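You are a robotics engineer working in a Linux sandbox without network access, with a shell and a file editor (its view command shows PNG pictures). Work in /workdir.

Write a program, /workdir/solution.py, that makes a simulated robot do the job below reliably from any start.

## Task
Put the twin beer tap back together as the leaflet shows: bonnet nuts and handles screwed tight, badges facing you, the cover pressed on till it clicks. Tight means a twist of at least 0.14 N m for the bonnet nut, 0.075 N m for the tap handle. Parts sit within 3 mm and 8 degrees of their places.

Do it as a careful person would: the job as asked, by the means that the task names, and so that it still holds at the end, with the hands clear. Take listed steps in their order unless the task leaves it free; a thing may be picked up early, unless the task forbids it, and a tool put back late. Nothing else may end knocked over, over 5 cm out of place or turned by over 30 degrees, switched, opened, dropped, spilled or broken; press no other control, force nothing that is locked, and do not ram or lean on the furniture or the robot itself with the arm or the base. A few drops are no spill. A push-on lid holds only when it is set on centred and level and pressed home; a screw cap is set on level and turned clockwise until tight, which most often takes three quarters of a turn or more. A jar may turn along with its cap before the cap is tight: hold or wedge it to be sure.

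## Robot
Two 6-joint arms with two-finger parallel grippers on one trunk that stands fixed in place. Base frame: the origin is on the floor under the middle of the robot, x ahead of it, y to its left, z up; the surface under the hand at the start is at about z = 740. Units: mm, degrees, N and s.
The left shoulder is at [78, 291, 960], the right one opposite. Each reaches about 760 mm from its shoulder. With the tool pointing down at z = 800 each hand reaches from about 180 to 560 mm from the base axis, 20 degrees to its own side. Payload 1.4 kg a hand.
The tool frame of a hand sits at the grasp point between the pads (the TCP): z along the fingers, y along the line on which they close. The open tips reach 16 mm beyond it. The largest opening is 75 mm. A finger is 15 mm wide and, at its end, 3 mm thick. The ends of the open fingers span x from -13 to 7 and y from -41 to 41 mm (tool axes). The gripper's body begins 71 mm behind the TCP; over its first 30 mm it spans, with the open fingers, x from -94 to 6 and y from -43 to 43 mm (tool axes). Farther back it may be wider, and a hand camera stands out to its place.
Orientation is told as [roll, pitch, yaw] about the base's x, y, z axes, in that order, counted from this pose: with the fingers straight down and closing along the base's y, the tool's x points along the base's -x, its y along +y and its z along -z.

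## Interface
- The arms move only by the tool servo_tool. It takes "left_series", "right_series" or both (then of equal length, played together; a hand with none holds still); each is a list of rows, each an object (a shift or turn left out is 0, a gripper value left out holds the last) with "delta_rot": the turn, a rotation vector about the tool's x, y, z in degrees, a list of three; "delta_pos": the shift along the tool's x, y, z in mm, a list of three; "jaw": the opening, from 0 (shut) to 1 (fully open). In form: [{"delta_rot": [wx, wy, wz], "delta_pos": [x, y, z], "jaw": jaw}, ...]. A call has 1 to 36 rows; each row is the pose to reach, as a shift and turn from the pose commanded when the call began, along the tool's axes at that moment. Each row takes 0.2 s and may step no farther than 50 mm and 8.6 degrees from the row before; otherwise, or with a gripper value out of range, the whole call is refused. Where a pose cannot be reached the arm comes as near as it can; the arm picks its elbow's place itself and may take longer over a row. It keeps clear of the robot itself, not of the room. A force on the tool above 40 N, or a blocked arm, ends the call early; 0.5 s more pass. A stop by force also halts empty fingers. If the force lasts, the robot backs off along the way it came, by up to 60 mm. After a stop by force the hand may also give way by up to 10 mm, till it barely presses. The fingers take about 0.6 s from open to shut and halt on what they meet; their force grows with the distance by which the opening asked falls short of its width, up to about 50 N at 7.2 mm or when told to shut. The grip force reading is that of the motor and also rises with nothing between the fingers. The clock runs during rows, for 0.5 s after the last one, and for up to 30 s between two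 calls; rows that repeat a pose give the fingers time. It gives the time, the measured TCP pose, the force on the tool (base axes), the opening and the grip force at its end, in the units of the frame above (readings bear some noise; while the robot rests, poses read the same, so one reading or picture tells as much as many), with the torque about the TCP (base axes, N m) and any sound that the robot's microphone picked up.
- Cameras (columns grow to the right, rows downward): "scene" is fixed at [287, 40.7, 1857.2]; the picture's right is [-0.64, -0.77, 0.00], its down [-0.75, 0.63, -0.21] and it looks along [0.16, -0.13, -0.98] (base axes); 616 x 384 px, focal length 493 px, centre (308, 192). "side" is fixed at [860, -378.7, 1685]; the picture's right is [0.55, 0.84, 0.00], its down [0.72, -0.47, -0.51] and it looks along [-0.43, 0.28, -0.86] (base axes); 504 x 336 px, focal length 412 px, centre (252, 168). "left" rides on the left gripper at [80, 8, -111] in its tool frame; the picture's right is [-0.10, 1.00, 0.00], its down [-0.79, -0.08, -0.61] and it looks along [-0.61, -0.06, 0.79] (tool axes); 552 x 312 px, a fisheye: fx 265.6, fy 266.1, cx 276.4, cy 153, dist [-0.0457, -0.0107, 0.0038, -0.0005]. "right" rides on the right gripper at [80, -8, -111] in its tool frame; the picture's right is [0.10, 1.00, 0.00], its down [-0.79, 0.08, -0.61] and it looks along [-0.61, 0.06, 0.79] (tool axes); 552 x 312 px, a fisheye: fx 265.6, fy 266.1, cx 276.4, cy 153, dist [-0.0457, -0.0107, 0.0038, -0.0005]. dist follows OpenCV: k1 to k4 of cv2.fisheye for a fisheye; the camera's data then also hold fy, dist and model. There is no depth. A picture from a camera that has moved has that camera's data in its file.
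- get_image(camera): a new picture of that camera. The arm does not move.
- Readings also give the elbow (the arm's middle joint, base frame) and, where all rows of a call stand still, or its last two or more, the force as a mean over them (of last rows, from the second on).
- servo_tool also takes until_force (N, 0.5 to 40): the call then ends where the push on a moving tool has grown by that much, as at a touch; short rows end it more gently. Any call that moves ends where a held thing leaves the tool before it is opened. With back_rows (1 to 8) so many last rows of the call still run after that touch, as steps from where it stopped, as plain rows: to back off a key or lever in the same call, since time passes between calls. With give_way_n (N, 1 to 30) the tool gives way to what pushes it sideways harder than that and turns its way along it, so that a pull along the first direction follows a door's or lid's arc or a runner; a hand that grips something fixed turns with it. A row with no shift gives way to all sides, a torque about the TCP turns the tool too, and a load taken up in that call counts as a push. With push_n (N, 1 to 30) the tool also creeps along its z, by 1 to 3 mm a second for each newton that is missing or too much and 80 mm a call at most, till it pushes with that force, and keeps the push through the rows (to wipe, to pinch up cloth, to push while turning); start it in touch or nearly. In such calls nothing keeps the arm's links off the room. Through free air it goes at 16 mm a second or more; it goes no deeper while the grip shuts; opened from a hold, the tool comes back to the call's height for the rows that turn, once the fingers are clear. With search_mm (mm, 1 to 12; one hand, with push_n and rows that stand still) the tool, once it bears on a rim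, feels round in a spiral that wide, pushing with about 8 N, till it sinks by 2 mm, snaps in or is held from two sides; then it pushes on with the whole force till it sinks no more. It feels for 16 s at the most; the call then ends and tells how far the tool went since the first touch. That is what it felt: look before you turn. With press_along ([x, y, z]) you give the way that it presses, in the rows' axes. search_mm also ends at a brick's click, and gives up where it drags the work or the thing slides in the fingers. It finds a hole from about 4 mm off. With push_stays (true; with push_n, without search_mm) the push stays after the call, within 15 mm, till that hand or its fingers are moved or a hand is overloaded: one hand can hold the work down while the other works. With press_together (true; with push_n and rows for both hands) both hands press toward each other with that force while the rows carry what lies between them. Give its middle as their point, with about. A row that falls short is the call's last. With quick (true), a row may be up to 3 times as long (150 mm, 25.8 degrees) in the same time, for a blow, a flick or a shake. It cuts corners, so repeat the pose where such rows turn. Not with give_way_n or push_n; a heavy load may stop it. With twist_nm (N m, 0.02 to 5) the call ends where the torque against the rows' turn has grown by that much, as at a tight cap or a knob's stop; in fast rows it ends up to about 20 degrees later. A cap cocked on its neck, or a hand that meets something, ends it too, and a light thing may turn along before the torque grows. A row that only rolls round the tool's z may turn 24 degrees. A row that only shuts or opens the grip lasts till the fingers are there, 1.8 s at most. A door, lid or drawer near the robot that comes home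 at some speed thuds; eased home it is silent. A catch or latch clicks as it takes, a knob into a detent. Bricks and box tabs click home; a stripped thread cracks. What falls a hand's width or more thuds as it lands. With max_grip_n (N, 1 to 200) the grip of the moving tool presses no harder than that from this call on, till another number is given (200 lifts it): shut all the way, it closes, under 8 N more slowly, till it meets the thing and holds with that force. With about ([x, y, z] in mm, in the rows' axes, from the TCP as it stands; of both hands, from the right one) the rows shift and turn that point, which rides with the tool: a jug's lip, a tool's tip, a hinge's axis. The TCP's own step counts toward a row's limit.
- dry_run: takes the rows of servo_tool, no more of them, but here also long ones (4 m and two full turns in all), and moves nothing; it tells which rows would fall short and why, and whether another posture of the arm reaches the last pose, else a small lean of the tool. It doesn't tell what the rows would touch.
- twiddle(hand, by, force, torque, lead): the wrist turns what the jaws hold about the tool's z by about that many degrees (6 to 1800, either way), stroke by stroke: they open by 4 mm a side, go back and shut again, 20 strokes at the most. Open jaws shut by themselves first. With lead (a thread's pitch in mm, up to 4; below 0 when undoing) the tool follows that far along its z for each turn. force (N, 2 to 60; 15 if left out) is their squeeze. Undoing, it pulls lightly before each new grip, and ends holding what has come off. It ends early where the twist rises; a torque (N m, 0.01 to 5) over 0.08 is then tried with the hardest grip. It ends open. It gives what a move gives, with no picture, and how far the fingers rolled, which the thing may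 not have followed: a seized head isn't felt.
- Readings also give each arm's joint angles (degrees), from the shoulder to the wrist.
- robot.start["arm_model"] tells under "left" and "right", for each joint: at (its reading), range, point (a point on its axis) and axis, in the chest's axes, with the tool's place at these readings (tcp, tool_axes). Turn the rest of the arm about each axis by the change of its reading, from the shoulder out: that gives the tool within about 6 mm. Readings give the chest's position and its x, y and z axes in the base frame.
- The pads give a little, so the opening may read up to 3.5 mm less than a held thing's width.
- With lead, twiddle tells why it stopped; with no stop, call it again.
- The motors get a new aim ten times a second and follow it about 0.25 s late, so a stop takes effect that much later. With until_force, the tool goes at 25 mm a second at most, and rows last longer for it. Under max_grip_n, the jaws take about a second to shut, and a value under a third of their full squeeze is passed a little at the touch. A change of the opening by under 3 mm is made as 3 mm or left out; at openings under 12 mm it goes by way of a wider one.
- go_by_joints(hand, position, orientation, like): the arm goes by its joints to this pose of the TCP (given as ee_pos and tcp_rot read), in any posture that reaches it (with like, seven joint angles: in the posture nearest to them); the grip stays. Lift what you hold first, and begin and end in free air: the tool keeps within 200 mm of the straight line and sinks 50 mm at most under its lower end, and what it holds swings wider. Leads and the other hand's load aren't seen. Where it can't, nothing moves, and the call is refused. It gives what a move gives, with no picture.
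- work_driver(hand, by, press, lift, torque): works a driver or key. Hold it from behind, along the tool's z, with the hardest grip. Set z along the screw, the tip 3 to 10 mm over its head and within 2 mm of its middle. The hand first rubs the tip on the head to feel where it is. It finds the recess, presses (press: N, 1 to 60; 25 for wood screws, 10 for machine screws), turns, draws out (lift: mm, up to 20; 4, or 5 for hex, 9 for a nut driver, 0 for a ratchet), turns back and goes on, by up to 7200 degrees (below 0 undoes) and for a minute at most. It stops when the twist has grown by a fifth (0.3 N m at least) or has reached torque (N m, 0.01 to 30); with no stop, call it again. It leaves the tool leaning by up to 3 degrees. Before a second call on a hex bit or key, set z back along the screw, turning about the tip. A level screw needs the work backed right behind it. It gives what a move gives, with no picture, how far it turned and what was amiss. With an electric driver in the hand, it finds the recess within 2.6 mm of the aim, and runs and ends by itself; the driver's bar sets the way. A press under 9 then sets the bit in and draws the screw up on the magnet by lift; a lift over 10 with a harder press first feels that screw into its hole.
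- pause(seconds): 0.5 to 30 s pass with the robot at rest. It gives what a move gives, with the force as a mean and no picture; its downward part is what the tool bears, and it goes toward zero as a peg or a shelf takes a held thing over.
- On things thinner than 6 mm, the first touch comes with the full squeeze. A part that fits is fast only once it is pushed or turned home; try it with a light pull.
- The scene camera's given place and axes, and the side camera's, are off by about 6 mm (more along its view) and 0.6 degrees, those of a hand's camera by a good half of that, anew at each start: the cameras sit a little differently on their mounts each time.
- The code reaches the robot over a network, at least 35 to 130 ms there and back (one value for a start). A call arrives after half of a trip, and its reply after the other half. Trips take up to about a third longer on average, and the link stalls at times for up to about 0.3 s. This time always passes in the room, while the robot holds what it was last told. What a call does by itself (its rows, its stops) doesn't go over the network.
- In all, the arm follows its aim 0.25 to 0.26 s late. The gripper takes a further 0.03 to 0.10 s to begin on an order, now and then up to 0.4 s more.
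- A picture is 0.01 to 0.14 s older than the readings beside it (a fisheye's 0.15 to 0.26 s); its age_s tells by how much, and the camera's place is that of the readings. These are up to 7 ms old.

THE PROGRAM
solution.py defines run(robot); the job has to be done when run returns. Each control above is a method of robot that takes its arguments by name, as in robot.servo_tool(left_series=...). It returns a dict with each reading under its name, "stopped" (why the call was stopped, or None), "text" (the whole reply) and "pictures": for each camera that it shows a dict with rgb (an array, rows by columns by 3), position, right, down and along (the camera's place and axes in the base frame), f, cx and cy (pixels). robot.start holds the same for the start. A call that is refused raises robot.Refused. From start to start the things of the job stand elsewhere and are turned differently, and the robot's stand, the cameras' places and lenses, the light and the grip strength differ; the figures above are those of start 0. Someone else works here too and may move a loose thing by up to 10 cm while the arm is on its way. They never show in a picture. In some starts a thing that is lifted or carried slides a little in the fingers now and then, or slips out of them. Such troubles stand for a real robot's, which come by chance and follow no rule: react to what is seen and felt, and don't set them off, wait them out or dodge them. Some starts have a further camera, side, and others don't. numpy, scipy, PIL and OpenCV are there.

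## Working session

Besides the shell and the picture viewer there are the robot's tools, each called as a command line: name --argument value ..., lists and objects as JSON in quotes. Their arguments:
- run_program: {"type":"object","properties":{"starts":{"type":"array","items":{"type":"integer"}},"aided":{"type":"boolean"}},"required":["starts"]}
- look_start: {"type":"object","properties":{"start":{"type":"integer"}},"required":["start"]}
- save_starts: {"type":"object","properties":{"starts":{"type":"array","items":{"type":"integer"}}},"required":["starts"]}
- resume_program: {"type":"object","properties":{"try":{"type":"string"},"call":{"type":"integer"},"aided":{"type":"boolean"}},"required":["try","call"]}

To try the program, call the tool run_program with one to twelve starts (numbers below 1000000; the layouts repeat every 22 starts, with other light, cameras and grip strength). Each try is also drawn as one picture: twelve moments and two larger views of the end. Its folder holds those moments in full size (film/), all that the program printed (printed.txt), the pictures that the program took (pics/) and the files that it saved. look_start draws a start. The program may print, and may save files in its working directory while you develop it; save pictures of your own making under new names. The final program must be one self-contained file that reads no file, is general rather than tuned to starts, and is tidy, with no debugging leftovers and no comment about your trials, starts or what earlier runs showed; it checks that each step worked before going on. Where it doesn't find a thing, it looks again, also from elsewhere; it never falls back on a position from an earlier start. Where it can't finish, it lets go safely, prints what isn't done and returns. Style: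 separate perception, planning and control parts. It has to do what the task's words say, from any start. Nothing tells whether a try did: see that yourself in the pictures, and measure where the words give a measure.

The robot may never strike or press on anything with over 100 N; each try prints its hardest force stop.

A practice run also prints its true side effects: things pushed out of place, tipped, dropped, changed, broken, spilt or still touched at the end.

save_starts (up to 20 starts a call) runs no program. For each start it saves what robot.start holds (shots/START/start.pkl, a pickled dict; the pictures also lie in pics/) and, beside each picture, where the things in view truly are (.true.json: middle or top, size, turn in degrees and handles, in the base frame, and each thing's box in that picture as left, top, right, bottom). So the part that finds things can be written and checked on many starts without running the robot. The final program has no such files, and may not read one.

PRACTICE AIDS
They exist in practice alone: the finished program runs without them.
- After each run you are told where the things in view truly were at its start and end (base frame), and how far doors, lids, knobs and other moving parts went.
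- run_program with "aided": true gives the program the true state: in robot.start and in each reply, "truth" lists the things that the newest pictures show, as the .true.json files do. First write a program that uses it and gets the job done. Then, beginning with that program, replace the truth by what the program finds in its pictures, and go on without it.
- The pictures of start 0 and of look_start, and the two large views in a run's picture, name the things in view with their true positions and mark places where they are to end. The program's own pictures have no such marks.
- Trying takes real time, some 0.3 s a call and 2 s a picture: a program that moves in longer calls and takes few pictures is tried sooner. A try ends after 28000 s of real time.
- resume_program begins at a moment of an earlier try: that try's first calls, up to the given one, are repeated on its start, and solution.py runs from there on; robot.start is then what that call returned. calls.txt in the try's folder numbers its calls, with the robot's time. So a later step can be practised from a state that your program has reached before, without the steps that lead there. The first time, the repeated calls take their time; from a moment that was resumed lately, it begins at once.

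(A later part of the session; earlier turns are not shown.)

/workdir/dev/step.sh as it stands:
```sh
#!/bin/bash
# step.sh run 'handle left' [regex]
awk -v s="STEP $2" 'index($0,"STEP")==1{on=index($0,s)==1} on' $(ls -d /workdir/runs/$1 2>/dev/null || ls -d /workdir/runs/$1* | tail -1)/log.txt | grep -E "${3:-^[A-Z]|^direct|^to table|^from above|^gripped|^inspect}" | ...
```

```bash
cd /workdir && dev/step.sh 072_start47 'seat ring left' '^(T |TRY|TROUBLE|Route|gripped|STEP)' 170 | head -90; cat dev/dbg.py
```

```text
STEP seat ring left
Route seat fit 1.09 ('left',21,20) [75.0,172.0,6.0] 1
T 10 - fit 0.85 off [150.4,101.8,-93.2] tilt 1 F [9,-1,-1]
T 11 - fit 0.84 off [150.5,101.7,-93.2] tilt 1 F [-6,2,1]
gripped 16.8 17.8
T 12 H fit 0.67 off [152.2,102.2,-47.9] tilt 1 F [3,0,-2]
T 13 H fit 0.55 off [1.0,4.3,20.1] tilt 0 F [4,-2,1]
TRY edge seat ring 0 0
T 14 H fit 0.54 off [1.1,-2.4,10.5] tilt 8 F [1,-1,0]
T 15 H fit 0.54 off [1.4,-1.9,4.8] tilt 1 F [-5,3,4]
TRY edge seat ring 0 0
T 16 H fit 0.52 off [1.4,-2.1,10.0] tilt 8 F [5,-3,0]
T 17 H fit 0.53 off [0.7,-0.5,4.8] tilt 1 F [-5,3,7]
TRY edge seat ring -1.2 0
T 18 H fit 0.51 off [0.1,-0.6,9.2] tilt 8 F [4,-2,-1]
T 19 H fit 0.56 off [-0.2,-0.1,3.1] tilt 0 F [-5,3,3]
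T 20 H fit 0.54 off [0.3,-0.4,3.1] tilt 0 F [-4,1,5]
TRY edge seat ring 1.2 0
T 21 H fit 0.47 off [2.5,-2.1,10.2] tilt 8 F [4,-4,0]
T 22 H fit 0.53 off [0.4,0.0,3.1] tilt 0 F [-4,3,3]
T 23 H fit 0.55 off [0.6,0.1,2.9] tilt 0 F [2,-1,7]
TRY edge seat ring 0 1
T 24 H fit 0.49 off [1.3,-0.4,8.5] tilt 8 F [5,-3,-1]
T 25 H fit 0.56 off [-0.2,0.5,3.0] tilt 0 F [-5,2,2]
T 26 H fit 0.54 off [0.7,-0.1,3.0] tilt 0 F [0,0,7]
TRY edge seat ring 0 -1
T 27 H fit 0.51 off [1.9,-0.7,9.4] tilt 8 F [4,-3,-1]
T 28 H fit 0.56 off [-0.2,0.4,3.0] tilt 0 F [-5,2,2]
T 29 H fit 0.52 off [0.5,-0.2,3.0] tilt 0 F [-2,1,5]
TRY edge seat ring -2.4 0
T 30 H fit 0.53 off [-0.2,0.3,9.6] tilt 8 F [4,-3,0]
T 31 H fit 0.55 off [-0.8,0.4,3.1] tilt 1 F [-5,3,4]
T 32 H fit 0.58 off [0.4,-0.4,3.0] tilt 0 F [-5,3,5]
TRY edge seat ring 2.4 0
T 33 H fit 0.52 off [3.9,-2.4,9.8] tilt 8 F [4,-2,0]
T 34 H fit 0.59 off [0.3,-0.1,3.1] tilt 1 F [-4,2,3]
T 35 H fit 0.55 off [0.6,-0.2,3.0] tilt 1 F [0,0,7]
TRY edge seat ring -1.2 -1
T 36 H fit 0.53 off [-0.2,-0.1,8.5] tilt 8 F [4,-2,0]
T 37 H fit 0.57 off [0.3,-0.9,5.0] tilt 1 F [-4,3,6]
TRY edge seat ring 1.2 1
T 38 H fit 0.55 off [2.3,-1.4,9.5] tilt 8 F [5,-3,0]
T 39 H fit 0.60 off [-0.8,0.5,3.1] tilt 0 F [-4,3,1]
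T 40 H fit 0.59 off [0.7,-0.1,3.0] tilt 0 F [2,-2,7]
TRY edge seat ring -1.2 1
T 41 H fit 0.49 off [-0.1,0.5,9.8] tilt 8 F [4,-3,-1]
T 42 H fit 0.61 off [0.1,0.7,3.0] tilt 1 F [-4,3,3]
T 43 H fit 0.60 off [0.7,-0.1,2.9] tilt 0 F [-5,1,5]
TRY edge seat ring 1.2 -1
T 44 H fit 0.52 off [2.4,-1.2,10.5] tilt 8 F [2,-1,0]
T 45 H fit 0.59 off [1.3,-0.3,4.9] tilt 1 F [-4,3,4]
TRY edge seat ring -3.6 0
T 46 H fit 0.53 off [-1.1,1.1,8.9] tilt 8 F [4,-2,-1]
T 47 H fit 0.58 off [-0.8,0.8,4.7] tilt 1 F [-4,3,6]
TRY edge seat ring 3.6 0
T 48 H fit 0.53 off [4.5,-2.4,9.1] tilt 8 F [5,-2,-2]
T 49 H fit 0.58 off [0.5,-0.0,3.0] tilt 0 F [-4,4,1]
T 50 H fit 0.58 off [0.6,-0.1,3.0] tilt 0 F [0,0,3]
TROUBLE seat ring left the seat ring does not go into its place
Route seat fit 0.76 ('left',10,10) [-152.0,505.0,6.0] 0
T 51 - fit 0.85 off [-76.6,435.2,-93.1] tilt 1 F [-4,-2,1]
T 52 - fit 0.85 off [-76.6,435.3,-93.2] tilt 1 F [-1,-2,2]
gripped 16.8 17.8
T 53 H fit 0.73 off [-76.8,434.7,-50.0] tilt 1 F [0,0,-3]
T 54 H fit 0.66 off [1.4,0.7,21.7] tilt 1 F [-6,3,0]
TRY edge seat ring 0 0
T 55 H fit 0.65 off [-0.8,-1.0,7.7] tilt 8 F [2,-1,-1]
T 56 H fit 0.68 off [1.9,-0.4,3.8] tilt 1 F [-6,3,3]
T 57 H fit 0.67 off [1.4,-1.9,3.7] tilt 1 F [4,-2,7]
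TRY edge seat ring 0 0
T 58 H fit 0.67 off [-0.9,-2.8,8.8] tilt 8 F [6,-2,-1]
T 59 H fit 0.67 off [0.5,-1.6,9.3] tilt 8 F [5,-2,1]
T 60 H fit 0.68 off [2.7,-0.6,3.6] tilt 1 F [-6,4,2]
T 61 H fit 0.66 off [1.8,-0.4,3.8] tilt 1 F [-5,3,3]
TRY edge seat ring -1.2 0
T 62 H fit 0.68 off [-0.4,-1.5,9.7] tilt 8 F [4,-3,0]
T 63 H fit 0.64 off [0.3,-0.4,0.6] tilt 1 F [-6,3,0]
T 64 - fit 0.78 off [-0.5,-0.3,0.2] tilt 3 F [4,-3,-1]


# ---- development only ----
import pickle, time, os
_LOG = []
def dbg(*a):
    if not _LOG: _LOG.append(open('log.txt', 'a'))
    print(*[np.round(v, 2).tolist() if isinstance(v, np.ndarray) else round(v, 2) if isinstance(v, float) else v for v in a], file=_LOG[0], flush=True)
TRACE = []
def words(reply):
    return ' / '.join(l for l in reply['text'].split('\n') if l.strip() and not l.startswith(('left_', 'right_', 'time', 'chest', 'left joints allow', 'right joints allow')))
def trace(arm, aims, opening, options):
    TRACE.append((arm.side, aims[-1].p, aims[-1].R, arm.joints, arm.reply[arm.side + '_joint angles'], arm.force, arm.torque, len(aims)))
    dbg('  send', arm.side[0], len(aims), 'to', arm.pose.p.round(1), 'err', (arm.reading.p - aims[-1].p).round(1), turn_of(arm.reading.R @ aims[-1].R.T).round(1), 'F', arm.force, 'T', arm.torque, 'w', arm.width, arm.reply[arm.side + '_finger_force'], options or '', words(arm.reply))
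def pack(p):
    return dict(name=p.name, png=cv2.imencode('.png', p.rgb)[1], data=p.data, camera=(p.camera.p, p.camera.R), joints=p.joints, free=np.packbits(p.free > .5), tool=p.tool and (p.tool.p, p.tool.R), width=getattr(p, 'width', None))
def unpack(d):
    p = Picture(d['name'], dict(d['data'], rgb=cv2.imdecode(d['png'], 1))); p.camera = Pose(*d['camera']); p.joints = d['joints']
    p.free = np.unpackbits(d['free'])[:p.free.size].reshape(p.free.shape).astype(np.float32); p.tool = d['tool'] and Pose(*d['tool']); p.width = d['width']; return p
def pack_survey(S):
    return dict(x=S.x.copy(), covariance=S.covariance.copy(), mounts={s: (m.p, m.R) for s, m in S.mounts.items()}, known=list(S.known), furniture=S.furniture, leaflet=S.leaflet, bare=S.bare, joints=dict(S.joints))
def unpack_survey(d, S=None):
    S = S or Survey(); n = min(len(d['x']), len(S.x)); S.x[:n] = d['x'][:n]; S.covariance[:n, :n] = d['covariance'][:n, :n]; S.mounts = {s: Pose(*m) for s, m in d['mounts'].items()}
    S.known, S.furniture = [n for n in d['known'] if 'lever' not in n], d['furniture']; S.joints.update(d['joints']); S.leaflet = d.get('leaflet'); S.bare = d.get('bare', np.array(grid(np.arange(270., 560, 15), np.arange(-560., 560, 15), TABLE))); return S
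SNAP = [0]; LAST = [{}]
def snap(picture, S, fits, kind):
    seen = picture.camera.inv @ S.pose('part'); pickle.dump(dict(no=SNAP[0] + 1, kind=kind.name, held=S.holder, seen=(seen.p, seen.R), pic=pack(picture), size=S.state('part size')[0]), open('snaps.pkl', 'ab'))
    k = 3; uv = picture.pixels(S.pose('part')((0, 0, 10))); x0, y0 = int(uv[0]) - 55, int(uv[1]) - 60
    M = np.array([[k, 0, -x0 * k + 1], [0, k, -y0 * k + 1]], float)
    im = cv2.warpAffine((255 * (picture.rgb / 255) ** .75).astype(np.uint8), M, (330, 360), flags=cv2.INTER_CUBIC)
    for n, c in [('tap', (0, 255, 255)), ('part', (255, 0, 255))] + [(n, (255, 255, 0)) for n in S.known if 'lever' in n]:
        pts = S.pose(n)(S.shapes[n].edges(S.pose(n), picture.camera.p)[0])
        for a in picture.pixels(pts) @ M[:, :2].T + M[:, 2]:
            if abs(a).max() < 1e4: cv2.circle(im, tuple(np.round(a).astype(int)), 1 if n == 'part' else 0, c, -1)
    im = np.ascontiguousarray(im[::-1, ::-1]); SNAP[0] += 1
    cv2.putText(im, '%d %s' % (SNAP[0], {n[:1]: round(v, 2) for n, v in fits.items()}), (3, 13), 0, .4, (255, 255, 0), 1, cv2.LINE_AA)
    cv2.imwrite('s_%03d.png' % SNAP[0], im[..., ::-1]); LAST[0] = fits
class Counted:
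    def __init__(s, robot, n=0): s._r, s.n, s.start, s.Refused, s.truth = robot, n, robot.start, robot.Refused, []
    def __getattr__(s, name):
        def call(**k):
            s.n += 1; r = getattr(s._r, name)(**k)
            if r.get('truth'): s.truth = r['truth']
            return r
        return call
def all_kinds(): return {k.name: k for k in LOOSE_KINDS + (LEVER, BADGE)}
def checkpoint(J, name):
    C = J.cell; S = C.survey
    d = dict(n=C.robot.n, survey=pack_survey(S), parts=[(p.kind.name, p.pose.p, p.pose.R, p.match) for p in C.parts], usable=[a.side for a in C.usable], fixed=C.fixed_cameras,
             steps=[(k.name, s) for k, s in J.steps], arms={s: (a.aim.p, a.aim.R, a.lag) for s, a in C.arms.items()})
    pickle.dump(d, open('cp_%s.pkl' % name, 'wb')); dbg('CHECKPOINT', name, 'call', d['n'], 'real %.0f cpu %.0f rss %d' % (time.time() - T0, time.process_time(), __import__('resource').getrusage(0).ru_maxrss / 1024))
T0 = time.time()
def restore(robot, path):
    d = pickle.load(open('/workdir/runs/' + path, 'rb')); C = Cell(Counted(robot, d['n'])); S = C.survey; K = all_kinds(); J = Job(C)
    C.parts = [Part(K[n], Pose(p, R), m) for n, p, R, m in d['parts'] if K[n] in LOOSE_KINDS] + [part for (k, s), part in C.racked.items() if (k.name, s) in d['steps']]; C.usable = [C.arms[s] for s in d['usable']]; C.fixed_cameras = d['fixed']
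    J.steps = [(K[n], s) for n, s in d['steps']]
    for step in STEPS:
        if step not in J.steps: S.mount(*step)
    unpack_survey(d['survey'], S); C.stock_boards()
    for s, (p, R, lag) in d['arms'].items(): C.arms[s].aim, C.arms[s].lag = Pose(p, R), lag
    return J
TRUE_NAMES = {'cover': 'manifold cover', 'handle': 'tap handle'}
def true_of(C, kind, near):
    T = [t for t in getattr(C.robot, 'truth', []) if TRUE_NAMES.get(kind.name, kind.name) in t['name']]
    return min(T, key=lambda t: norm(np.array(t['centre']) - near), default={'centre': None})
def rep(K, cell=None, seat=None):
    if isinstance(K, Part): K = __import__('types').SimpleNamespace(cell=cell, kind=K.kind, seat=seat, arm=cell.usable[0])
    C = K.cell; S = C.survey; P = S.pose('part'); mid = P((0, 0, K.kind.height / 2)); t = true_of(C, K.kind, mid); off = S.pose('tap').R.T @ (P.p - K.seat.p)
    dbg('T', SNAP[0], K.kind.name[:6], 'H' if S.holder else '-', 'fit %.2f' % LAST[0].get('part', 0), 'off', off.round(1), 'tilt', round(angle(P.axis, UP)), 'F', K.arm.force.round(0).astype(int),
        *(('true', round(t['foot_top_z'][0] - K.seat.p[2], 1), 't%d' % t['tilt'], 'e-t', (mid - t['centre']).round(0).astype(int)) if t['centre'] else ()),
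        *[('lev', t['tilt']) for t in [true_of(C, LEVER, K.seat.p)] if t.get('tilt', 0) > 2 and K.kind is not LEVER])
```

```bash
cd /workdir && cat src/n_grasps.py
```

```text
# ----------------------------------------------------------------------------
# Planning: grasps
# ----------------------------------------------------------------------------

TIP_PINCH, DEEP_PINCH = np.array([1.5, 0.0, 11.8]), np.array([-1.0, 0.0, 8.0])
SHUT_TIPS = np.array([(x, y, FINGER_TIP) for x in (-4, 6) for y in (-3.3, 3.3)])


class Grasp:
    """The tool's pose in a part's frame, the width that the fingers meet, and how much worse than the best it is.

    The part's points `centred` come to lie midway between the fingers as they close.
    """

    def __init__(self, height, R, width, cost=0.0, pinch=TIP_PINCH, centred=((0, 0, -10), (0, 0, 10))):
        self.pose, self.width, self.cost = Pose((0, 0, height), R) @ Pose(-pinch), width, cost
        self.centred = np.array(centred) + UP * height


def grasps_of(kind, step=10):
    leans = np.arange(-130.0, 131, step)
    if kind is HANDLE:
        return [Grasp(height, leaning(0, lean), width, cost)
                for height, width, cost in ((11, 17, 0.0), (32, 18, 0.6), (50, 20.5, 0.9)) for lean in leans if abs(lean) > 45]
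    if kind is LEVER:
        return [Grasp(52, leaning(spin, lean), 8, lean / 60, DEEP_PINCH)
                for spin in range(0, 180, 10) for lean in range(0, 71, 10)]
    if kind is BADGE:
        rims = [Grasp(42, rx(roll) @ leaning(0, lean), 50, abs(roll) / 90 + abs(lean) / 90, DEEP_PINCH, (4 * EX, -4 * EX))
                for roll in range(-60, 61, 10) for lean in range(-10, 91, 10)]
        faces = [Grasp(42, rx(roll) @ leaning(spin, 0), 8, 0.6 + abs(roll) / 120, DEEP_PINCH, (9 * EY, -9 * EY, 9 * UP))
                 for roll in range(-90, 91, 10) for spin in (90, -90)]
        return rims + faces
    height, pinch = {COVER: 9.3, SEAT_RING: 11, FRICTION_RING: 8.3, NUT: 21}[kind], DEEP_PINCH if kind is NUT else TIP_PINCH
    return [Grasp(height, leaning(0, lean), 2 * kind.radius, abs(lean) / 60, pinch) for lean in leans]


def spare_grasps_of(kind):
    """More grasps, good enough to move a part to a better spot: closer together, and also by its two ends."""
    if kind is HANDLE:
        return [Grasp(height, leaning(0, lean), 2 * kind.radius_at(height), abs(height - 50) / 60)
                for height in range(10, 80, 8) for lean in range(-145, 146, 5) if abs(lean) > 30]
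    ends = [Grasp(kind.height / 2, rx(turn) @ TOOL_DOWN, kind.height, 0.0, TIP_PINCH + 0.4 * kind.radius * UP, 10 * circle(3))
            for turn in (90, -90)]
    return ends + grasps_of(kind, 5)


def symmetries_of(kind, flips, step):
    """The changes of a part's pose that leave it as it is."""
    spins = [Pose(R=rz(spin)) for spin in range(0, 360, 360 if kind is BADGE else 180 if kind is LEVER else step)]
    return spins + [Pose((0, 0, kind.height), rx(180)) @ spin for spin in spins if kind.either_way and flips]


GRASPS = {kind: grasps_of(kind) for kind in LOOSE_KINDS + (LEVER, BADGE)}
HAND_CORNERS = np.array([(86, 0, -119), (-85, 45, -80), (-85, -45, -80), (0, 50, -75), (0, -50, -75), (-CRANK, 0, -HAND)])


def line_through(legs):
    """Some offsets along a way, closer together at its start."""
    shares = (0, 0.15, 0.35, 0.6, 1) if len(legs) == 1 else (0.5, 1)
    return [start + share * (end - start) for start, end in zip([0 * UP] + legs, legs) for share in shares]


class WaysOut:
    """The ways, each a list of offsets, on which a part can leave its place: straight up, or sideways first."""

    SHIFTS = np.concatenate([circle(12) * length for length in (20, 45, 80)])

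    def __init__(self, part, room, rise, lying):
        self.part, self.room, self.rise, self.lying, self.known = part, room, rise, lying, {}

    def gap(self, offset):
        return self.room.solids.distance(self.part.surface + offset).min()

    def free(self, legs):
        key = np.round(legs).tobytes()
            need = min(self.gap(3 * UP), 2.0) - 0.5
            lifted = (offset for offset in line_through(legs) if offset[2] > 3)
            self.known[key] = self.gap(legs[-1]) > 5 and all(self.gap(offset) > need for offset in lifted)

    def toward(self, back, access):
        """Some ways with their costs, the best first. The last resort is the way by which the fingers came."""
        if not self.lying or self.free([self.rise * UP]):
            yield [self.rise * UP], 0.0
        if self.lying:
            if self.free([access]):
                yield [access], 0.5
            shifts = self.SHIFTS[np.argsort(np.linalg.norm(self.SHIFTS, axis=1) / 40 - 3 * unit(self.SHIFTS) @ back)]
            ways = ([lift * UP, shift + (lift + 0.1 * norm(shift)) * UP, shift + self.rise * UP]
                    for shift in shifts for lift in (4, 12))
            yield from ((legs, 1.0) for legs in itertools.islice(filter(self.free, ways), 5))
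            yield [access], 6.0


class Hold:
    """A hand at a part: the tool's pose, its way in with open fingers, its way out with the part, and how awkward it all is."""

    def __init__(self, side, grasp, tool, access, opening, legs, cost):
        self.side, self.grasp, self.tool, self.access, self.opening = side, grasp, tool, access, opening
        self.legs, self.rise, self.cost = legs, legs[-1][2], cost


class Reach:
    """Rates the poses of one hand in a room."""

    def __init__(self, survey, side, room):
        self.survey, self.side, self.room, self.palm = survey, side, room, palm_balls(side)

    def arm_gap(self, tool, joints):
        """The room round the arm and the palm, with the other arm parked."""
        balls = np.concatenate([placed(self.palm, tool), link_balls(joints, self.side)[1]])
        return min(self.room.gap(balls), arms_gap(balls, parked_balls(opposite(self.side))))

    def posture(self, tool):
        """How awkward the arm is with the tool like this, leaving the fingers aside; infinite if it cannot be."""
        joints = self.survey.joints_for(self.side, tool)
        margin = self.survey.joint_room(self.side, joints)
        if margin < 4:
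            return np.inf
        gap = self.arm_gap(tool, joints)
        if gap < 6:
            return np.inf
        setbacks = sum(side == self.side and norm(tool.p - other.p) < 30 and (tool.R * other.R).sum() > 2.93
                       for side, other in self.room.setbacks)
        return 5 / margin + 6 / gap + ((joints[4] - 90) / 70) ** 2 + (joints[5] / 130) ** 2 + 0.7 * setbacks ** 2

    def finger_gap(self, tool, opening):
        return self.room.gap(placed(finger_balls(opening), tool))

    def along(self, tool, legs, opening):
        """How awkward the arm gets when the tool goes by these offsets; infinite if something is in the way."""
        line = [tool.shifted(offset) for offset in line_through(legs)]
        if any(self.finger_gap(pose, opening + 2) < 0.8 for pose in line):
            return np.inf
        return max(self.posture(line[-1]), self.posture(line[-2]))

    def blind(self, grasp, tool, offset):
        """Whether something stands between the hand's camera, this far from the grasp, and the foot of the part."""
        eye, foot = tool((80, 8 * sign_of(self.side), -111)) + offset, (tool @ grasp.pose.inv).p
        return self.room.solids.hide([foot + 45 * unit(eye - foot)], eye, shrink=-9.0)[0]

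    def way_in(self, grasp, tool, length, slanting):
        """The offset from which open fingers come to a grasp without brushing the part, their opening, and the cost."""
        ways = [UP] + [unit(lift * UP - tool.axis) for lift in (0.4, 0.0) if slanting and tool.axis[2] < -0.2]
        for extra, way in zip((0.0, 0.5, 0.8), ways):
            sidelong = way @ tool.R[:, 1] if grasp.width else 0.0
            access = length * unit(way - sidelong * tool.R[:, 1] - abs(sidelong) * tool.axis)
            for opening, price in ((grasp.width + 14, 0.0), (grasp.width + 6, 1.0)) if grasp.width else ((0, 0.0),):
                cost = self.along(tool, [access], opening)
                if cost < np.inf:
                    return access, opening, cost, extra + price + 2 * self.blind(grasp, tool, 0.35 * access)
        return None

    def hold(self, grasp, tool, ways, tilt=0.0):
        """The best Hold with this grasp, with room to tilt the part by so much; None if there is none."""
        cost = self.posture(tool)
        if tilt:
            cost = max(cost, self.posture(tool.shifted(10 * UP).turned(rotation(-1.3 * tilt * tool.R[:, 1]))))
        way_in = cost < np.inf and self.way_in(grasp, tool, ways.rise, ways.lying)
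        if not way_in:
            return None
        access, opening, cost_in, extra = way_in
        for legs, price in ways.toward(-tool.axis, access) if grasp.width else [([access], 0.0)]:
            cost_out = cost_in if norm(legs[0] - access) < 2 else self.along(tool, legs, grasp.width)
            if cost_out < np.inf:
                return Hold(self.side, grasp, tool, access, opening, legs, max(cost, cost_in, cost_out) + extra + price)
        return None

    def holds(self, part, grasps, rise, lying, tilt=0.0, step=10):
        """For each of the grasps that works on this part, lying or to be placed, the best Hold."""
        frames, found = [part.pose @ symmetry for symmetry in symmetries_of(part.kind, lying, step)], {}
        places, turns = np.array([frame.p for frame in frames]), np.array([frame.R for frame in frames])
        ways = WaysOut(part, self.room, rise, lying and not part.guided)
        for grasp in grasps:
            corners = places[:, None] + grasp.pose(HAND_CORNERS) @ turns.transpose(0, 2, 1)
            wrist = np.linalg.norm(corners[:, -1] - shoulder(self.side), axis=1)
            likely = np.flatnonzero((corners[..., 2].min(1) > TABLE + 22) & (wrist < 605))
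            rated = sorted((self.posture(frames[k] @ grasp.pose), k) for k in likely)
            options = (self.hold(grasp, frames[k] @ grasp.pose, ways, tilt) for cost, k in rated if cost < np.inf)
            options = list(itertools.islice(filter(None, options), 4))
            if options:
                found[grasp] = min(options, key=cost_of)
        return found

    def leeway(self, tool):
        """By how much the arm, with its fingers shut, keeps within all its limits; negative if it does not."""
        joints = self.survey.joints_for(self.side, tool)
        return min(self.arm_gap(tool, joints) - 6, 2 * (self.survey.joint_room(self.side, joints) - 4),
                   2 * (self.finger_gap(tool, 2) - 1))

    def touches(self, part):
        """Holds with the shut fingertips on top of a part, the best ones first."""
        kind, random = part.kind, np.random.default_rng(0)
        top = 1 / max(abs(part.pose.axis[2]) / (kind.height / 2), norm(part.pose.axis[:2]) / kind.radius_at(kind.height / 2))

        flat = 0.4 * kind.radius * (abs(part.pose.axis[2]) > 0.95)

        def grasp_with(turn, lean, roll, x, y):
            R = leaning(heading(part.middle - shoulder(self.side)) + turn, lean) @ rz(roll)
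            lowness, spot = np.exp(-SHUT_TIPS @ R[2] / 1.5), np.r_[flat * np.sin(np.radians([x, y])), top]
            return Grasp(kind.height / 2, part.pose.R.T @ R, 0, pinch=lowness @ SHUT_TIPS / lowness.sum() - spot @ R)

        tries, rated = random.uniform([-90, -10, -160, -90, -90], [90, 75, 160, 90, 90], (1500, 5)), []
        for spread in (12, 6, 3, 0):
            rated += [(self.leeway(part.pose @ grasp_with(*angles).pose), angles) for angles in tries]
            rated.sort(key=first, reverse=True)
            tries = np.repeat([angles for _, angles in rated[:30]], 10, 0) + random.normal(0, spread, (300, 5)) * [1, 1, 1, 4, 4]
        grasps, ways = [grasp_with(*angles) for leeway, angles in rated[::4] if leeway > 0], WaysOut(part, self.room, 45, True)
        holds = list(filter(None, (self.hold(grasp, part.pose @ grasp.pose, ways) for grasp in grasps)))
        for hold in holds:
            hold.cost += 8 / max(self.finger_gap(hold.tool.shifted(-2 * UP), 2), 0.5)
        return sorted(holds, key=cost_of)

    def from_above(self, place, pinch, width, sweep):
        """The cost and pose of the best tool that has its point `pinch` at a place and can turn to and fro about it."""
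        options = [(np.inf, None)]
        for lean, turn in itertools.product(range(0, 61, 5), range(-60, 61, 15)):
            tool = Pose(place, leaning(heading(place - shoulder(self.side)) + turn, lean)) @ Pose(-pinch)
            poses = [tool.turned(rz(a), place) for a in np.linspace(sweep / 2, -sweep / 2, 5 if sweep else 1)]
            cost = lean / 40
            for pose in poses + [poses[0].shifted(45 * UP)]:
                if cost < min(options, key=first)[0]:
                    cost = max(cost, lean / 40 + self.posture(pose)) if self.finger_gap(pose, width) > 0.8 else np.inf
            options.append((cost, tool))
        return min(options, key=first)


# ----------------------------------------------------------------------------
# Planning: routes of a part
# ----------------------------------------------------------------------------

class Route:
    """One move of a part, from one Hold to another. It is to "fit", to "rest" on the table, or to "drag" there."""

    def __init__(self, cost=np.inf, pick=None, place=None, purpose="fit"):
        self.cost, self.pick, self.place, self.purpose = cost, pick, place, purpose


def cost_of(option):
    return option.cost


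def cheapest(routes):
    return min(routes, key=cost_of, default=Route())


def pairs(picks, places, purpose):
    """The routes with those grasps that work at both ends."""
    return [Route(pick.cost + places[grasp].cost + grasp.cost * (purpose == "fit"), pick, places[grasp], purpose)
            for grasp, pick in picks.items() if grasp in places]


class Routes:
    """The ways to bring one part to its seat."""

    EASY, DEAD_END = 3.0, 12.0

    def __init__(self, survey, sides, room, part, side):
        self.survey, self.room, self.part, self.kind = survey, room, part, part.kind
        self.reaches = [Reach(survey, hand, room) for hand in sides]
        seat = Part(part.kind, survey.pose("tap") @ seat_of(part.kind, side))
        rise = ENTRY_HEIGHTS[part.kind] - SEAT_HEIGHTS[part.kind]
        self.lift = max(45, rise + 15) if part.guided else 45
        self.fitting = [reach.holds(seat, GRASPS[part.kind], rise + 15, False, ENTRY_TILTS.get(part.kind, 0.0))
                        for reach in self.reaches]

    def best(self, may_rest):
        """The part's next move: to its seat if that is easy, else to a spot from which it is easier."""
        direct = self.to_seat(self.part)
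        if self.kind not in LOOSE_KINDS or direct.cost < (self.EASY if may_rest else np.inf):
            return direct
        route = self.to_table(GRASPS[self.kind], direct.cost - 1) if direct.cost < np.inf else self.aside()
        return route if route.cost < np.inf else direct

    def aside(self):
        """The best route, by whatever means, to a better spot on the table."""
        route = self.to_table(GRASPS[self.kind], np.inf)
        if route.cost == np.inf:
            route = self.to_table(spare_grasps_of(self.kind), np.inf, step=5)
        return route if route.cost < np.inf else self.by_dragging()

    def to_seat(self, part):
        return cheapest(route for reach, places in zip(self.reaches, self.fitting)
                        for route in pairs(reach.holds(part, places, self.lift, True), places, "fit"))

    def to_table(self, grasps, limit, step=10):
        """The best route to a free spot, and an attitude, from which the way to the seat costs less than `limit`."""
        routes = []
        for reach in self.reaches:
            picks = reach.holds(self.part, grasps, self.lift, True, step=step).values()
            picks = {pick.grasp: pick for pick in sorted(picks, key=lambda pick: pick.cost + pick.grasp.cost * (step < 10))[:30]}
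            for rank, spot in enumerate(free_spots(self.survey, self.room, self.kind, reach.side, 3) if picks else ()):
                for rest in rest_choices(self.part, spot):
                    route = cheapest(pairs(picks, reach.holds(rest, picks, 35, False), "rest"))
                    routes.append((route.cost + 0.3 * rank, route, rest))
        best = Route()
        for cost, route, rest in sorted(routes, key=first):
            if cost + 0.8 < best.cost:
                onward = min(self.to_seat(rest).cost, self.DEAD_END)
                route.cost = cost + 1.5 * onward if onward < limit else np.inf
                best = cheapest([best, route])
        return best

    def by_dragging(self):
        """The best route on which the fingertips drag the part to where it can be grasped, or else toward the hand."""
        part, routes = self.part, []
        surface = part.surface + 1.5 * UP
        touches = [reach.touches(part)[:80] for reach in self.reaches]
        shares = np.linspace(0.2, 1, 8)
        for shift in np.concatenate([circle(count) * length for count, length in ((12, 40), (24, 75), (12, 110))]):
            blocked = [min(self.room.solids.distance(surface + share * shift + aside).min() for share in shares) < 0
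                       for aside in np.outer([0, -4, 4], cross(UP, unit(shift)))]
            if blocked[0]:
                continue
            floor = self.survey.ground(np.array([part.middle, part.middle + shift]))
            end = Part(self.kind, part.pose.shifted(shift + (floor[1] - floor[0]) * UP))
            holds = [hold for reach in self.reaches for hold in reach.holds(end, GRASPS[self.kind], 45, True).values()]
            grasped = min((hold.cost for hold in holds),
                          default=self.DEAD_END + min(norm(end.middle - shoulder(reach.side)) for reach in self.reaches) / 50)
            tried = sum(hand is None and norm(pose.p - end.pose.p) < 25 for hand, pose in self.room.setbacks)
            cost = grasped + norm(shift) / 100 + 1.5 * any(blocked) + tried
            for reach, picks in zip(self.reaches, touches):
                for pick in picks:
                    place = reach.hold(pick.grasp, end.pose @ pick.grasp.pose, WaysOut(end, self.room, 45, True))
                    line = (pick.tool.toward(place.tool, share) for share in shares[::2]) if place else ()
                    if place and all(reach.posture(tool) < np.inf and reach.finger_gap(tool, 2) > 0.8 for tool in line):
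                        routes.append(Route(max(pick.cost, place.cost) + cost, pick, place, "drag"))
                        break
        return cheapest(routes)


def free_spots(survey, room, kind, hand, count=4):
    """Points on the bare table, with room round them, where this hand works at ease."""
    points = survey.bare[survey.bare[:, 0] > 265]
    gaps = room.solids.distance(points + 3 * UP) - kind.height / 2
    offsets = points[:, :2] - shoulder(hand)[:2]
    costs = np.abs(np.linalg.norm(offsets, axis=1) - 370) / 100 + np.abs(points[:, 1]) / 600 + 60 / np.maximum(gaps, 1)
    costs[gaps < 25] = np.inf
    spots = []
    while len(spots) < count and costs.min(initial=np.inf) < np.inf:
        spots.append(points[np.argmin(costs)])
        costs[np.linalg.norm(points - spots[-1], axis=1) < 70] = np.inf
    return spots


def rest_choices(part, spot):
    """The part standing at a spot, lying there in any direction, or, if it is so now, upside down."""
    kind = part.kind
    lying = [Part(kind, Pose(spot + kind.radius * UP - R[:, 2] * kind.height / 2, R)) for R in frames_along(circle(12))]
    standing = Part(kind, Pose(spot))
    return [standing] * (kind is not HANDLE) + lying * (kind is not COVER) + [standing.flipped()] * (part.tilt > 135)
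```

```bash
cd /workdir && cat dev/show.py; rm -f v/a.png; dev/py show.py 072_start47 12,15,18,19,20,53,55,56,63,64 0 5; ls v
```

```text
from lib import *
# show.py [run prefix|-] [first] [last] [cols]
a=sys.argv[1:]+['-','1','999','4'][len(sys.argv)-1:]
f=(glob.glob('/workdir/runs/'+a[0]) or sorted(glob.glob('/workdir/runs/'+('' if a[0]=='-' else a[0])+'*')))[-1]
ims=[np.array(Image.open(n)) for n in sorted(glob.glob(f+'/s_*.png')) if (int(n[-7:-4]) in map(int,a[1].split(',')) if ',' in a[1] else int(a[1])<=int(n[-7:-4])<=int(a[2]))][-12:]
sheet(ims,min(int(a[3]),len(ims)),'/workdir/v/a.png')
a.png
b.png
m0.png
m12.png
m18.png
m6.png
```

```bash
cd /workdir && cat src/b_models.py
```

```text
# ----------------------------------------------------------------------------
# Models: the tap, the boards, the parts and the hands (mm)
# ----------------------------------------------------------------------------

TABLE, PLATE_TOP, BOARD_TOP = 740.0, 6.0, 10.0
NECK_X, TAP_Y, NECK_TOP, BOSS_TOP, SOCKET_TOP = -75.0, 70.0, 98.0, 102.8, 102.2


def on_table(x, y, yaw):
    return Pose((x, y, TABLE), rz(yaw))


def tap_shape():
    """The bare tap. Its frame lies on the table under the brass boss; the spouts point along -x."""
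    pieces = [Box((-56, -110, 0), (40, 110, PLATE_TOP - 0.4), 6, top_only=True),
              Turned([(0, -105), (19.9, -105), (23.8, -101), (23.8, 101), (19.9, 105), (0, 105)],
                     Pose((0, 0, 61.8), rx(90)), 5, smooth=(1, 4)),
              Turned([(21.7, 77), (21.7, 95.7), (17.2, 95.7)]),
              Turned([(17.2, 95.7), (17.2, BOSS_TOP), (0, BOSS_TOP)], step=2)]
    for s in (1, -1):
        y = s * TAP_Y
        barrel, neck = Pose((0, y, 61.8), ry(90)), Pose((NECK_X, y, 0))
        pieces += [Box((-20, s * 28.5, PLATE_TOP - 0.4), (20, s * 43.7, 47)),
                   Box((-8.9, y - 11.6, 62), (8.9, y + 11.6, SOCKET_TOP), 2.5),
                   Box((-3.4, y - 6.6, SOCKET_TOP - 1), (3.4, y + 6.6, SOCKET_TOP), 2, solid=False, top_only=True),
                   Turned([(0, -39.2), (15, -39.2), (17.6, -36.6), (17.6, -10), (0, -10)], barrel, 4, smooth=(1,)),
                   Turned([(0, -101), (10.2, -101), (13.4, -97.8), (13.4, -10), (0, -10)], barrel, 3),
                   rod(6.5, -133, -100, barrel, step=None), rod(6, 14.6, 50, Pose((-127.2, y, 0)), step=4),
                   Turned([(12.3, 62), (12.3, 88.5), (0, 88.5)], neck, smooth=(1,)),
                   Turned([(12.3, 88.5), (12.8, 88.5), (12.8, NECK_TOP), (9.4, NECK_TOP), (9.4, 95)], neck, 2)]
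        pieces += [rod(4.7, PLATE_TOP - 0.4, PLATE_TOP + 2.5, Pose((x, s * 98, 0)), step=None) for x in (-44, 28)]
    return Shape(*pieces)


def board_shape(s):
    """A parts board; s is 1 for the one on the left. The blocks stand on the far side, +x."""
    return Shape(Box((-75, -115, 0), (75, 115, BOARD_TOP), 7), Box((27, -14, BOARD_TOP), (53, 14, 38)),
                 Box((33.5, -75 * s - 15, BOARD_TOP), (46.5, -75 * s + 15, 26)),
                 rod(3, BOARD_TOP, 20, Pose((40, 75 * s, 0)), step=None))


TAP = tap_shape()
BOARDS = {"left": board_shape(1), "right": board_shape(-1)}
LEAFLET_FACE = Fixed(Shape(Box((0, -212, -2), (305, 212, 0), 5, top_only=True)), Pose(R=ry(-60)))
LEAFLET = np.array([(x, y, z) for x, z in ((-4, 0), (150, 270), (190, 270), (190, 0)) for y in (-218, 218)])

OWN, OTHER, UNSURE, MIRROR = 1, -1, 0, 2


class Kind:
    """A kind of part. Its frame lies at its foot, with z along its axis."""

    either_way = False

    def __init__(self, name, shape, radius, height):
        self.name, self.shape, self.radius, self.height = name, shape, radius, height
        self.points = np.concatenate(shape.hulls) - UP * height / 2


class LooseKind(Kind):
    """A turned part that may lie anywhere. `looks` tells how each stretch of its profile shows `colour`."""

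    def __init__(self, name, profile, looks, colour, smooth=(), either_way=False):
        body = Turned(profile, step=1.5, smooth=smooth)
        super().__init__(name, Shape(body), *body.profile.max(0))
        self.body, self.colour, self.either_way = body, colour, either_way
        self.spread = max(7.0, self.height / 5)
        step, patches = math.sqrt(self.radius * (self.radius + self.height) / 22), []
        for start, run, (outward, upward), look in zip(body.profile, body.runs, body.normals, looks):
            rows = max(1, round(norm(run) / step))
            for r, z in start + run * ((np.arange(rows) + 0.5) / rows)[:, None]:
                ring = circle(max(6, round(2 * np.pi * r / step)))
                area = 2 * np.pi * r * norm(run) / rows / len(ring)
                patches += [np.r_[way * r + UP * (z - self.height / 2), way * outward + UP * upward, area, look] for way in ring]
        patches = np.array(patches, np.float32)
        self.points, self.normals, self.areas, self.looks = patches[:, :3], patches[:, 3:6], patches[:, 6], patches[:, 7]
        self.lopsided = (self.points[self.looks > 0, 2].min() + self.points[self.looks > 0, 2].max()) / 2

    def radius_at(self, z):
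        outer = self.body.profile[self.body.profile[:, 0] > 0.6 * self.radius]
        return float(np.interp(z, outer[:, 1], outer[:, 0]))


COVER = LooseKind("cover", [(0, 0), (21.8, 0), (21.8, 10.8), (18.8, 14), (0, 14)], [OWN] * 4, "grey")
SEAT_RING = LooseKind("seat ring", [(0, 0), (5.3, 0), (8.9, 0), (8.9, 11.8), (5.3, 11.8), (0, 11.8)],
                      [UNSURE, OWN, OWN, OWN, UNSURE], "white", either_way=True)
FRICTION_RING = LooseKind("friction ring", [(0, 0), (4.3, 0), (10.3, 0), (10.3, 8.5), (4.3, 8.5), (0, 8.5)],
                          [UNSURE, OWN, OWN, OWN, UNSURE], "red", either_way=True)
NUT = LooseKind("bonnet nut", [(0, 0), (13.7, 0), (17, 0), (17, 32.8), (15, 35), (5, 35), (0, 35)],
                [OWN, MIRROR, MIRROR, MIRROR, MIRROR, UNSURE], "grey")
HANDLE = LooseKind("handle", [(0, 0), (4.3, 0), (8.15, 0), (8.15, 16.5), (7.6, 16.5), (11.25, 81), (7, 85), (0, 86)],
                   [UNSURE, UNSURE, OTHER, UNSURE, OWN, OWN, OWN], "black", smooth=(4, 5, 6))
LOOSE_KINDS = (COVER, SEAT_RING, FRICTION_RING, NUT, HANDLE)
LEVER = Kind("ball lever", Shape(Box((-5, -2.2, 0), (5, 2.2, 25), 1.5),
                                 Turned([(0, 24), (6, 24), (7, 28), (9, 28), (9, 32), (3.5, 32), (3.5, 60), (3.9, 60),
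                                         (3.9, 71), (3, 72), (0, 72)], step=1.5, smooth=(1, 2, 6, 7, 8))), 9, 72)
BADGE = Kind("badge", Shape(Box((-2.5, -6, 0), (2.5, 6, 18), 1.0),
                            rod(25, -4, 4, Pose((0, 0, 42), ry(90)), step=2.0)), 25, 67)


def racked(kind, side):
    """Where a lever or a badge stands on its board."""
    return Pose((40, 0, 12)) if kind is LEVER else Pose((40, -75 * sign_of(side), BOARD_TOP))


SEAT_HEIGHTS = {COVER: 96.0, SEAT_RING: 93.2, LEVER: 79.2, FRICTION_RING: 113.8, NUT: 92.0, HANDLE: 139.0, BADGE: 86.5}
STEM_TOP = SEAT_HEIGHTS[LEVER] + LEVER.height
ENTRY_HEIGHTS = {COVER: BOSS_TOP, SEAT_RING: NECK_TOP, LEVER: SEAT_HEIGHTS[SEAT_RING] + SEAT_RING.height,
                 FRICTION_RING: STEM_TOP, NUT: STEM_TOP, HANDLE: STEM_TOP, BADGE: SOCKET_TOP}
TOO_HIGH = {COVER: 4.0, SEAT_RING: 3.0, LEVER: 3.0, FRICTION_RING: 5.0, NUT: 8.0, HANDLE: 9.0, BADGE: 3.0}
RACK_DEPTHS = {LEVER: 26.0, BADGE: 16.0}
ENTRY_TILTS = {COVER: -5.0, SEAT_RING: 8.0, LEVER: 8.0}
THREAD_LENGTH, THREAD_PITCH, LEVER_PLAY = 4.2, 1.4, 14.0


def seat_of(kind, side):
    """Where a part belongs, in the tap's frame."""
    y = 0.0 if kind is COVER else TAP_Y * sign_of(side)
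    return Pose((0.0 if kind in (COVER, BADGE) else NECK_X, y, SEAT_HEIGHTS[kind]))


@lru_cache
def stand(margin):
    """The solids of the robot's own trunk and shoulders, grown by a margin."""
    shoulders = [rod(72 + margin, -100, 55 + margin, Pose(shoulder(side)), step=None).solids[0] for side in SIDES]
    return Box((-400, -440 - margin, 0), (160 + margin, 440 + margin, 865 + margin), None).solids + shoulders


FINGER_TIP, PADS = 16.3, np.array([0.0, 0.0, 9.0])
FINGER_BACK = np.array([[5.9, 3.3, 16.3], [6.0, 3.9, 10.4], [6.2, 5.3, 2.4], [6.3, 6.5, -5.6], [6.5, 8.1, -13.6],
                        [6.7, 12.1, -23.6], [6.9, 16.0, -33.6], [7.1, 19.9, -43.6]])
FINGER_SLOPE = np.array([[-6.2, -0.4, 10.4], [-15.5, 0.0, 2.4], [-24.8, 0.5, -8.6], [-37.4, 1.3, -23.6],
                         [-50.2, 2.0, -38.6]])
FINGER_LEVELS = np.array([[16.3, -4.0, 6.0, 3.3], [2.4, -15.5, 6.2, 5.3], [-13.6, -29.0, 6.5, 8.1],
                          [-42.0, -56.0, 7.0, 19.6], [-54.0, -92.0, 7.0, 26.0], [-71.0, -94.0, 7.0, 26.0]])


def finger_outline(width):
    """Edge points and tangents of both fingers that show in the hand's own camera."""
    lines = []
    for chain in (FINGER_BACK, FINGER_SLOPE, np.array([[5.9, 0.0, FINGER_TIP], [5.9, 3.0, FINGER_TIP]])):
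        for s in (1, -1):
            corners = (chain + [0, width / 2, 0]) * [1, s, 1]
            lines += [line_points(a, b, min(2.0, norm(b - a) / 3)) for a, b in zip(corners, corners[1:])]
    return [np.concatenate(part) for part in zip(*lines)]


def finger_hulls(width):
    """The corners of the convex pieces of both fingers, in the tool frame."""
    return [np.array([(x, s * (width / 2 + y), z) for z, slope, back, thick in levels
                      for x, y in ((slope, 0), (back, 0), (back, thick), (slope, 0.6 * thick))])
            for s in (1, -1) for levels in zip(FINGER_LEVELS, FINGER_LEVELS[1:])]


def hand_solids(width):
    """The fingers and the palm in the tool frame."""
    return Box((-94, -50, -101), (8, 50, -69)).solids + [hull_planes(hull) for hull in finger_hulls(width)]
```

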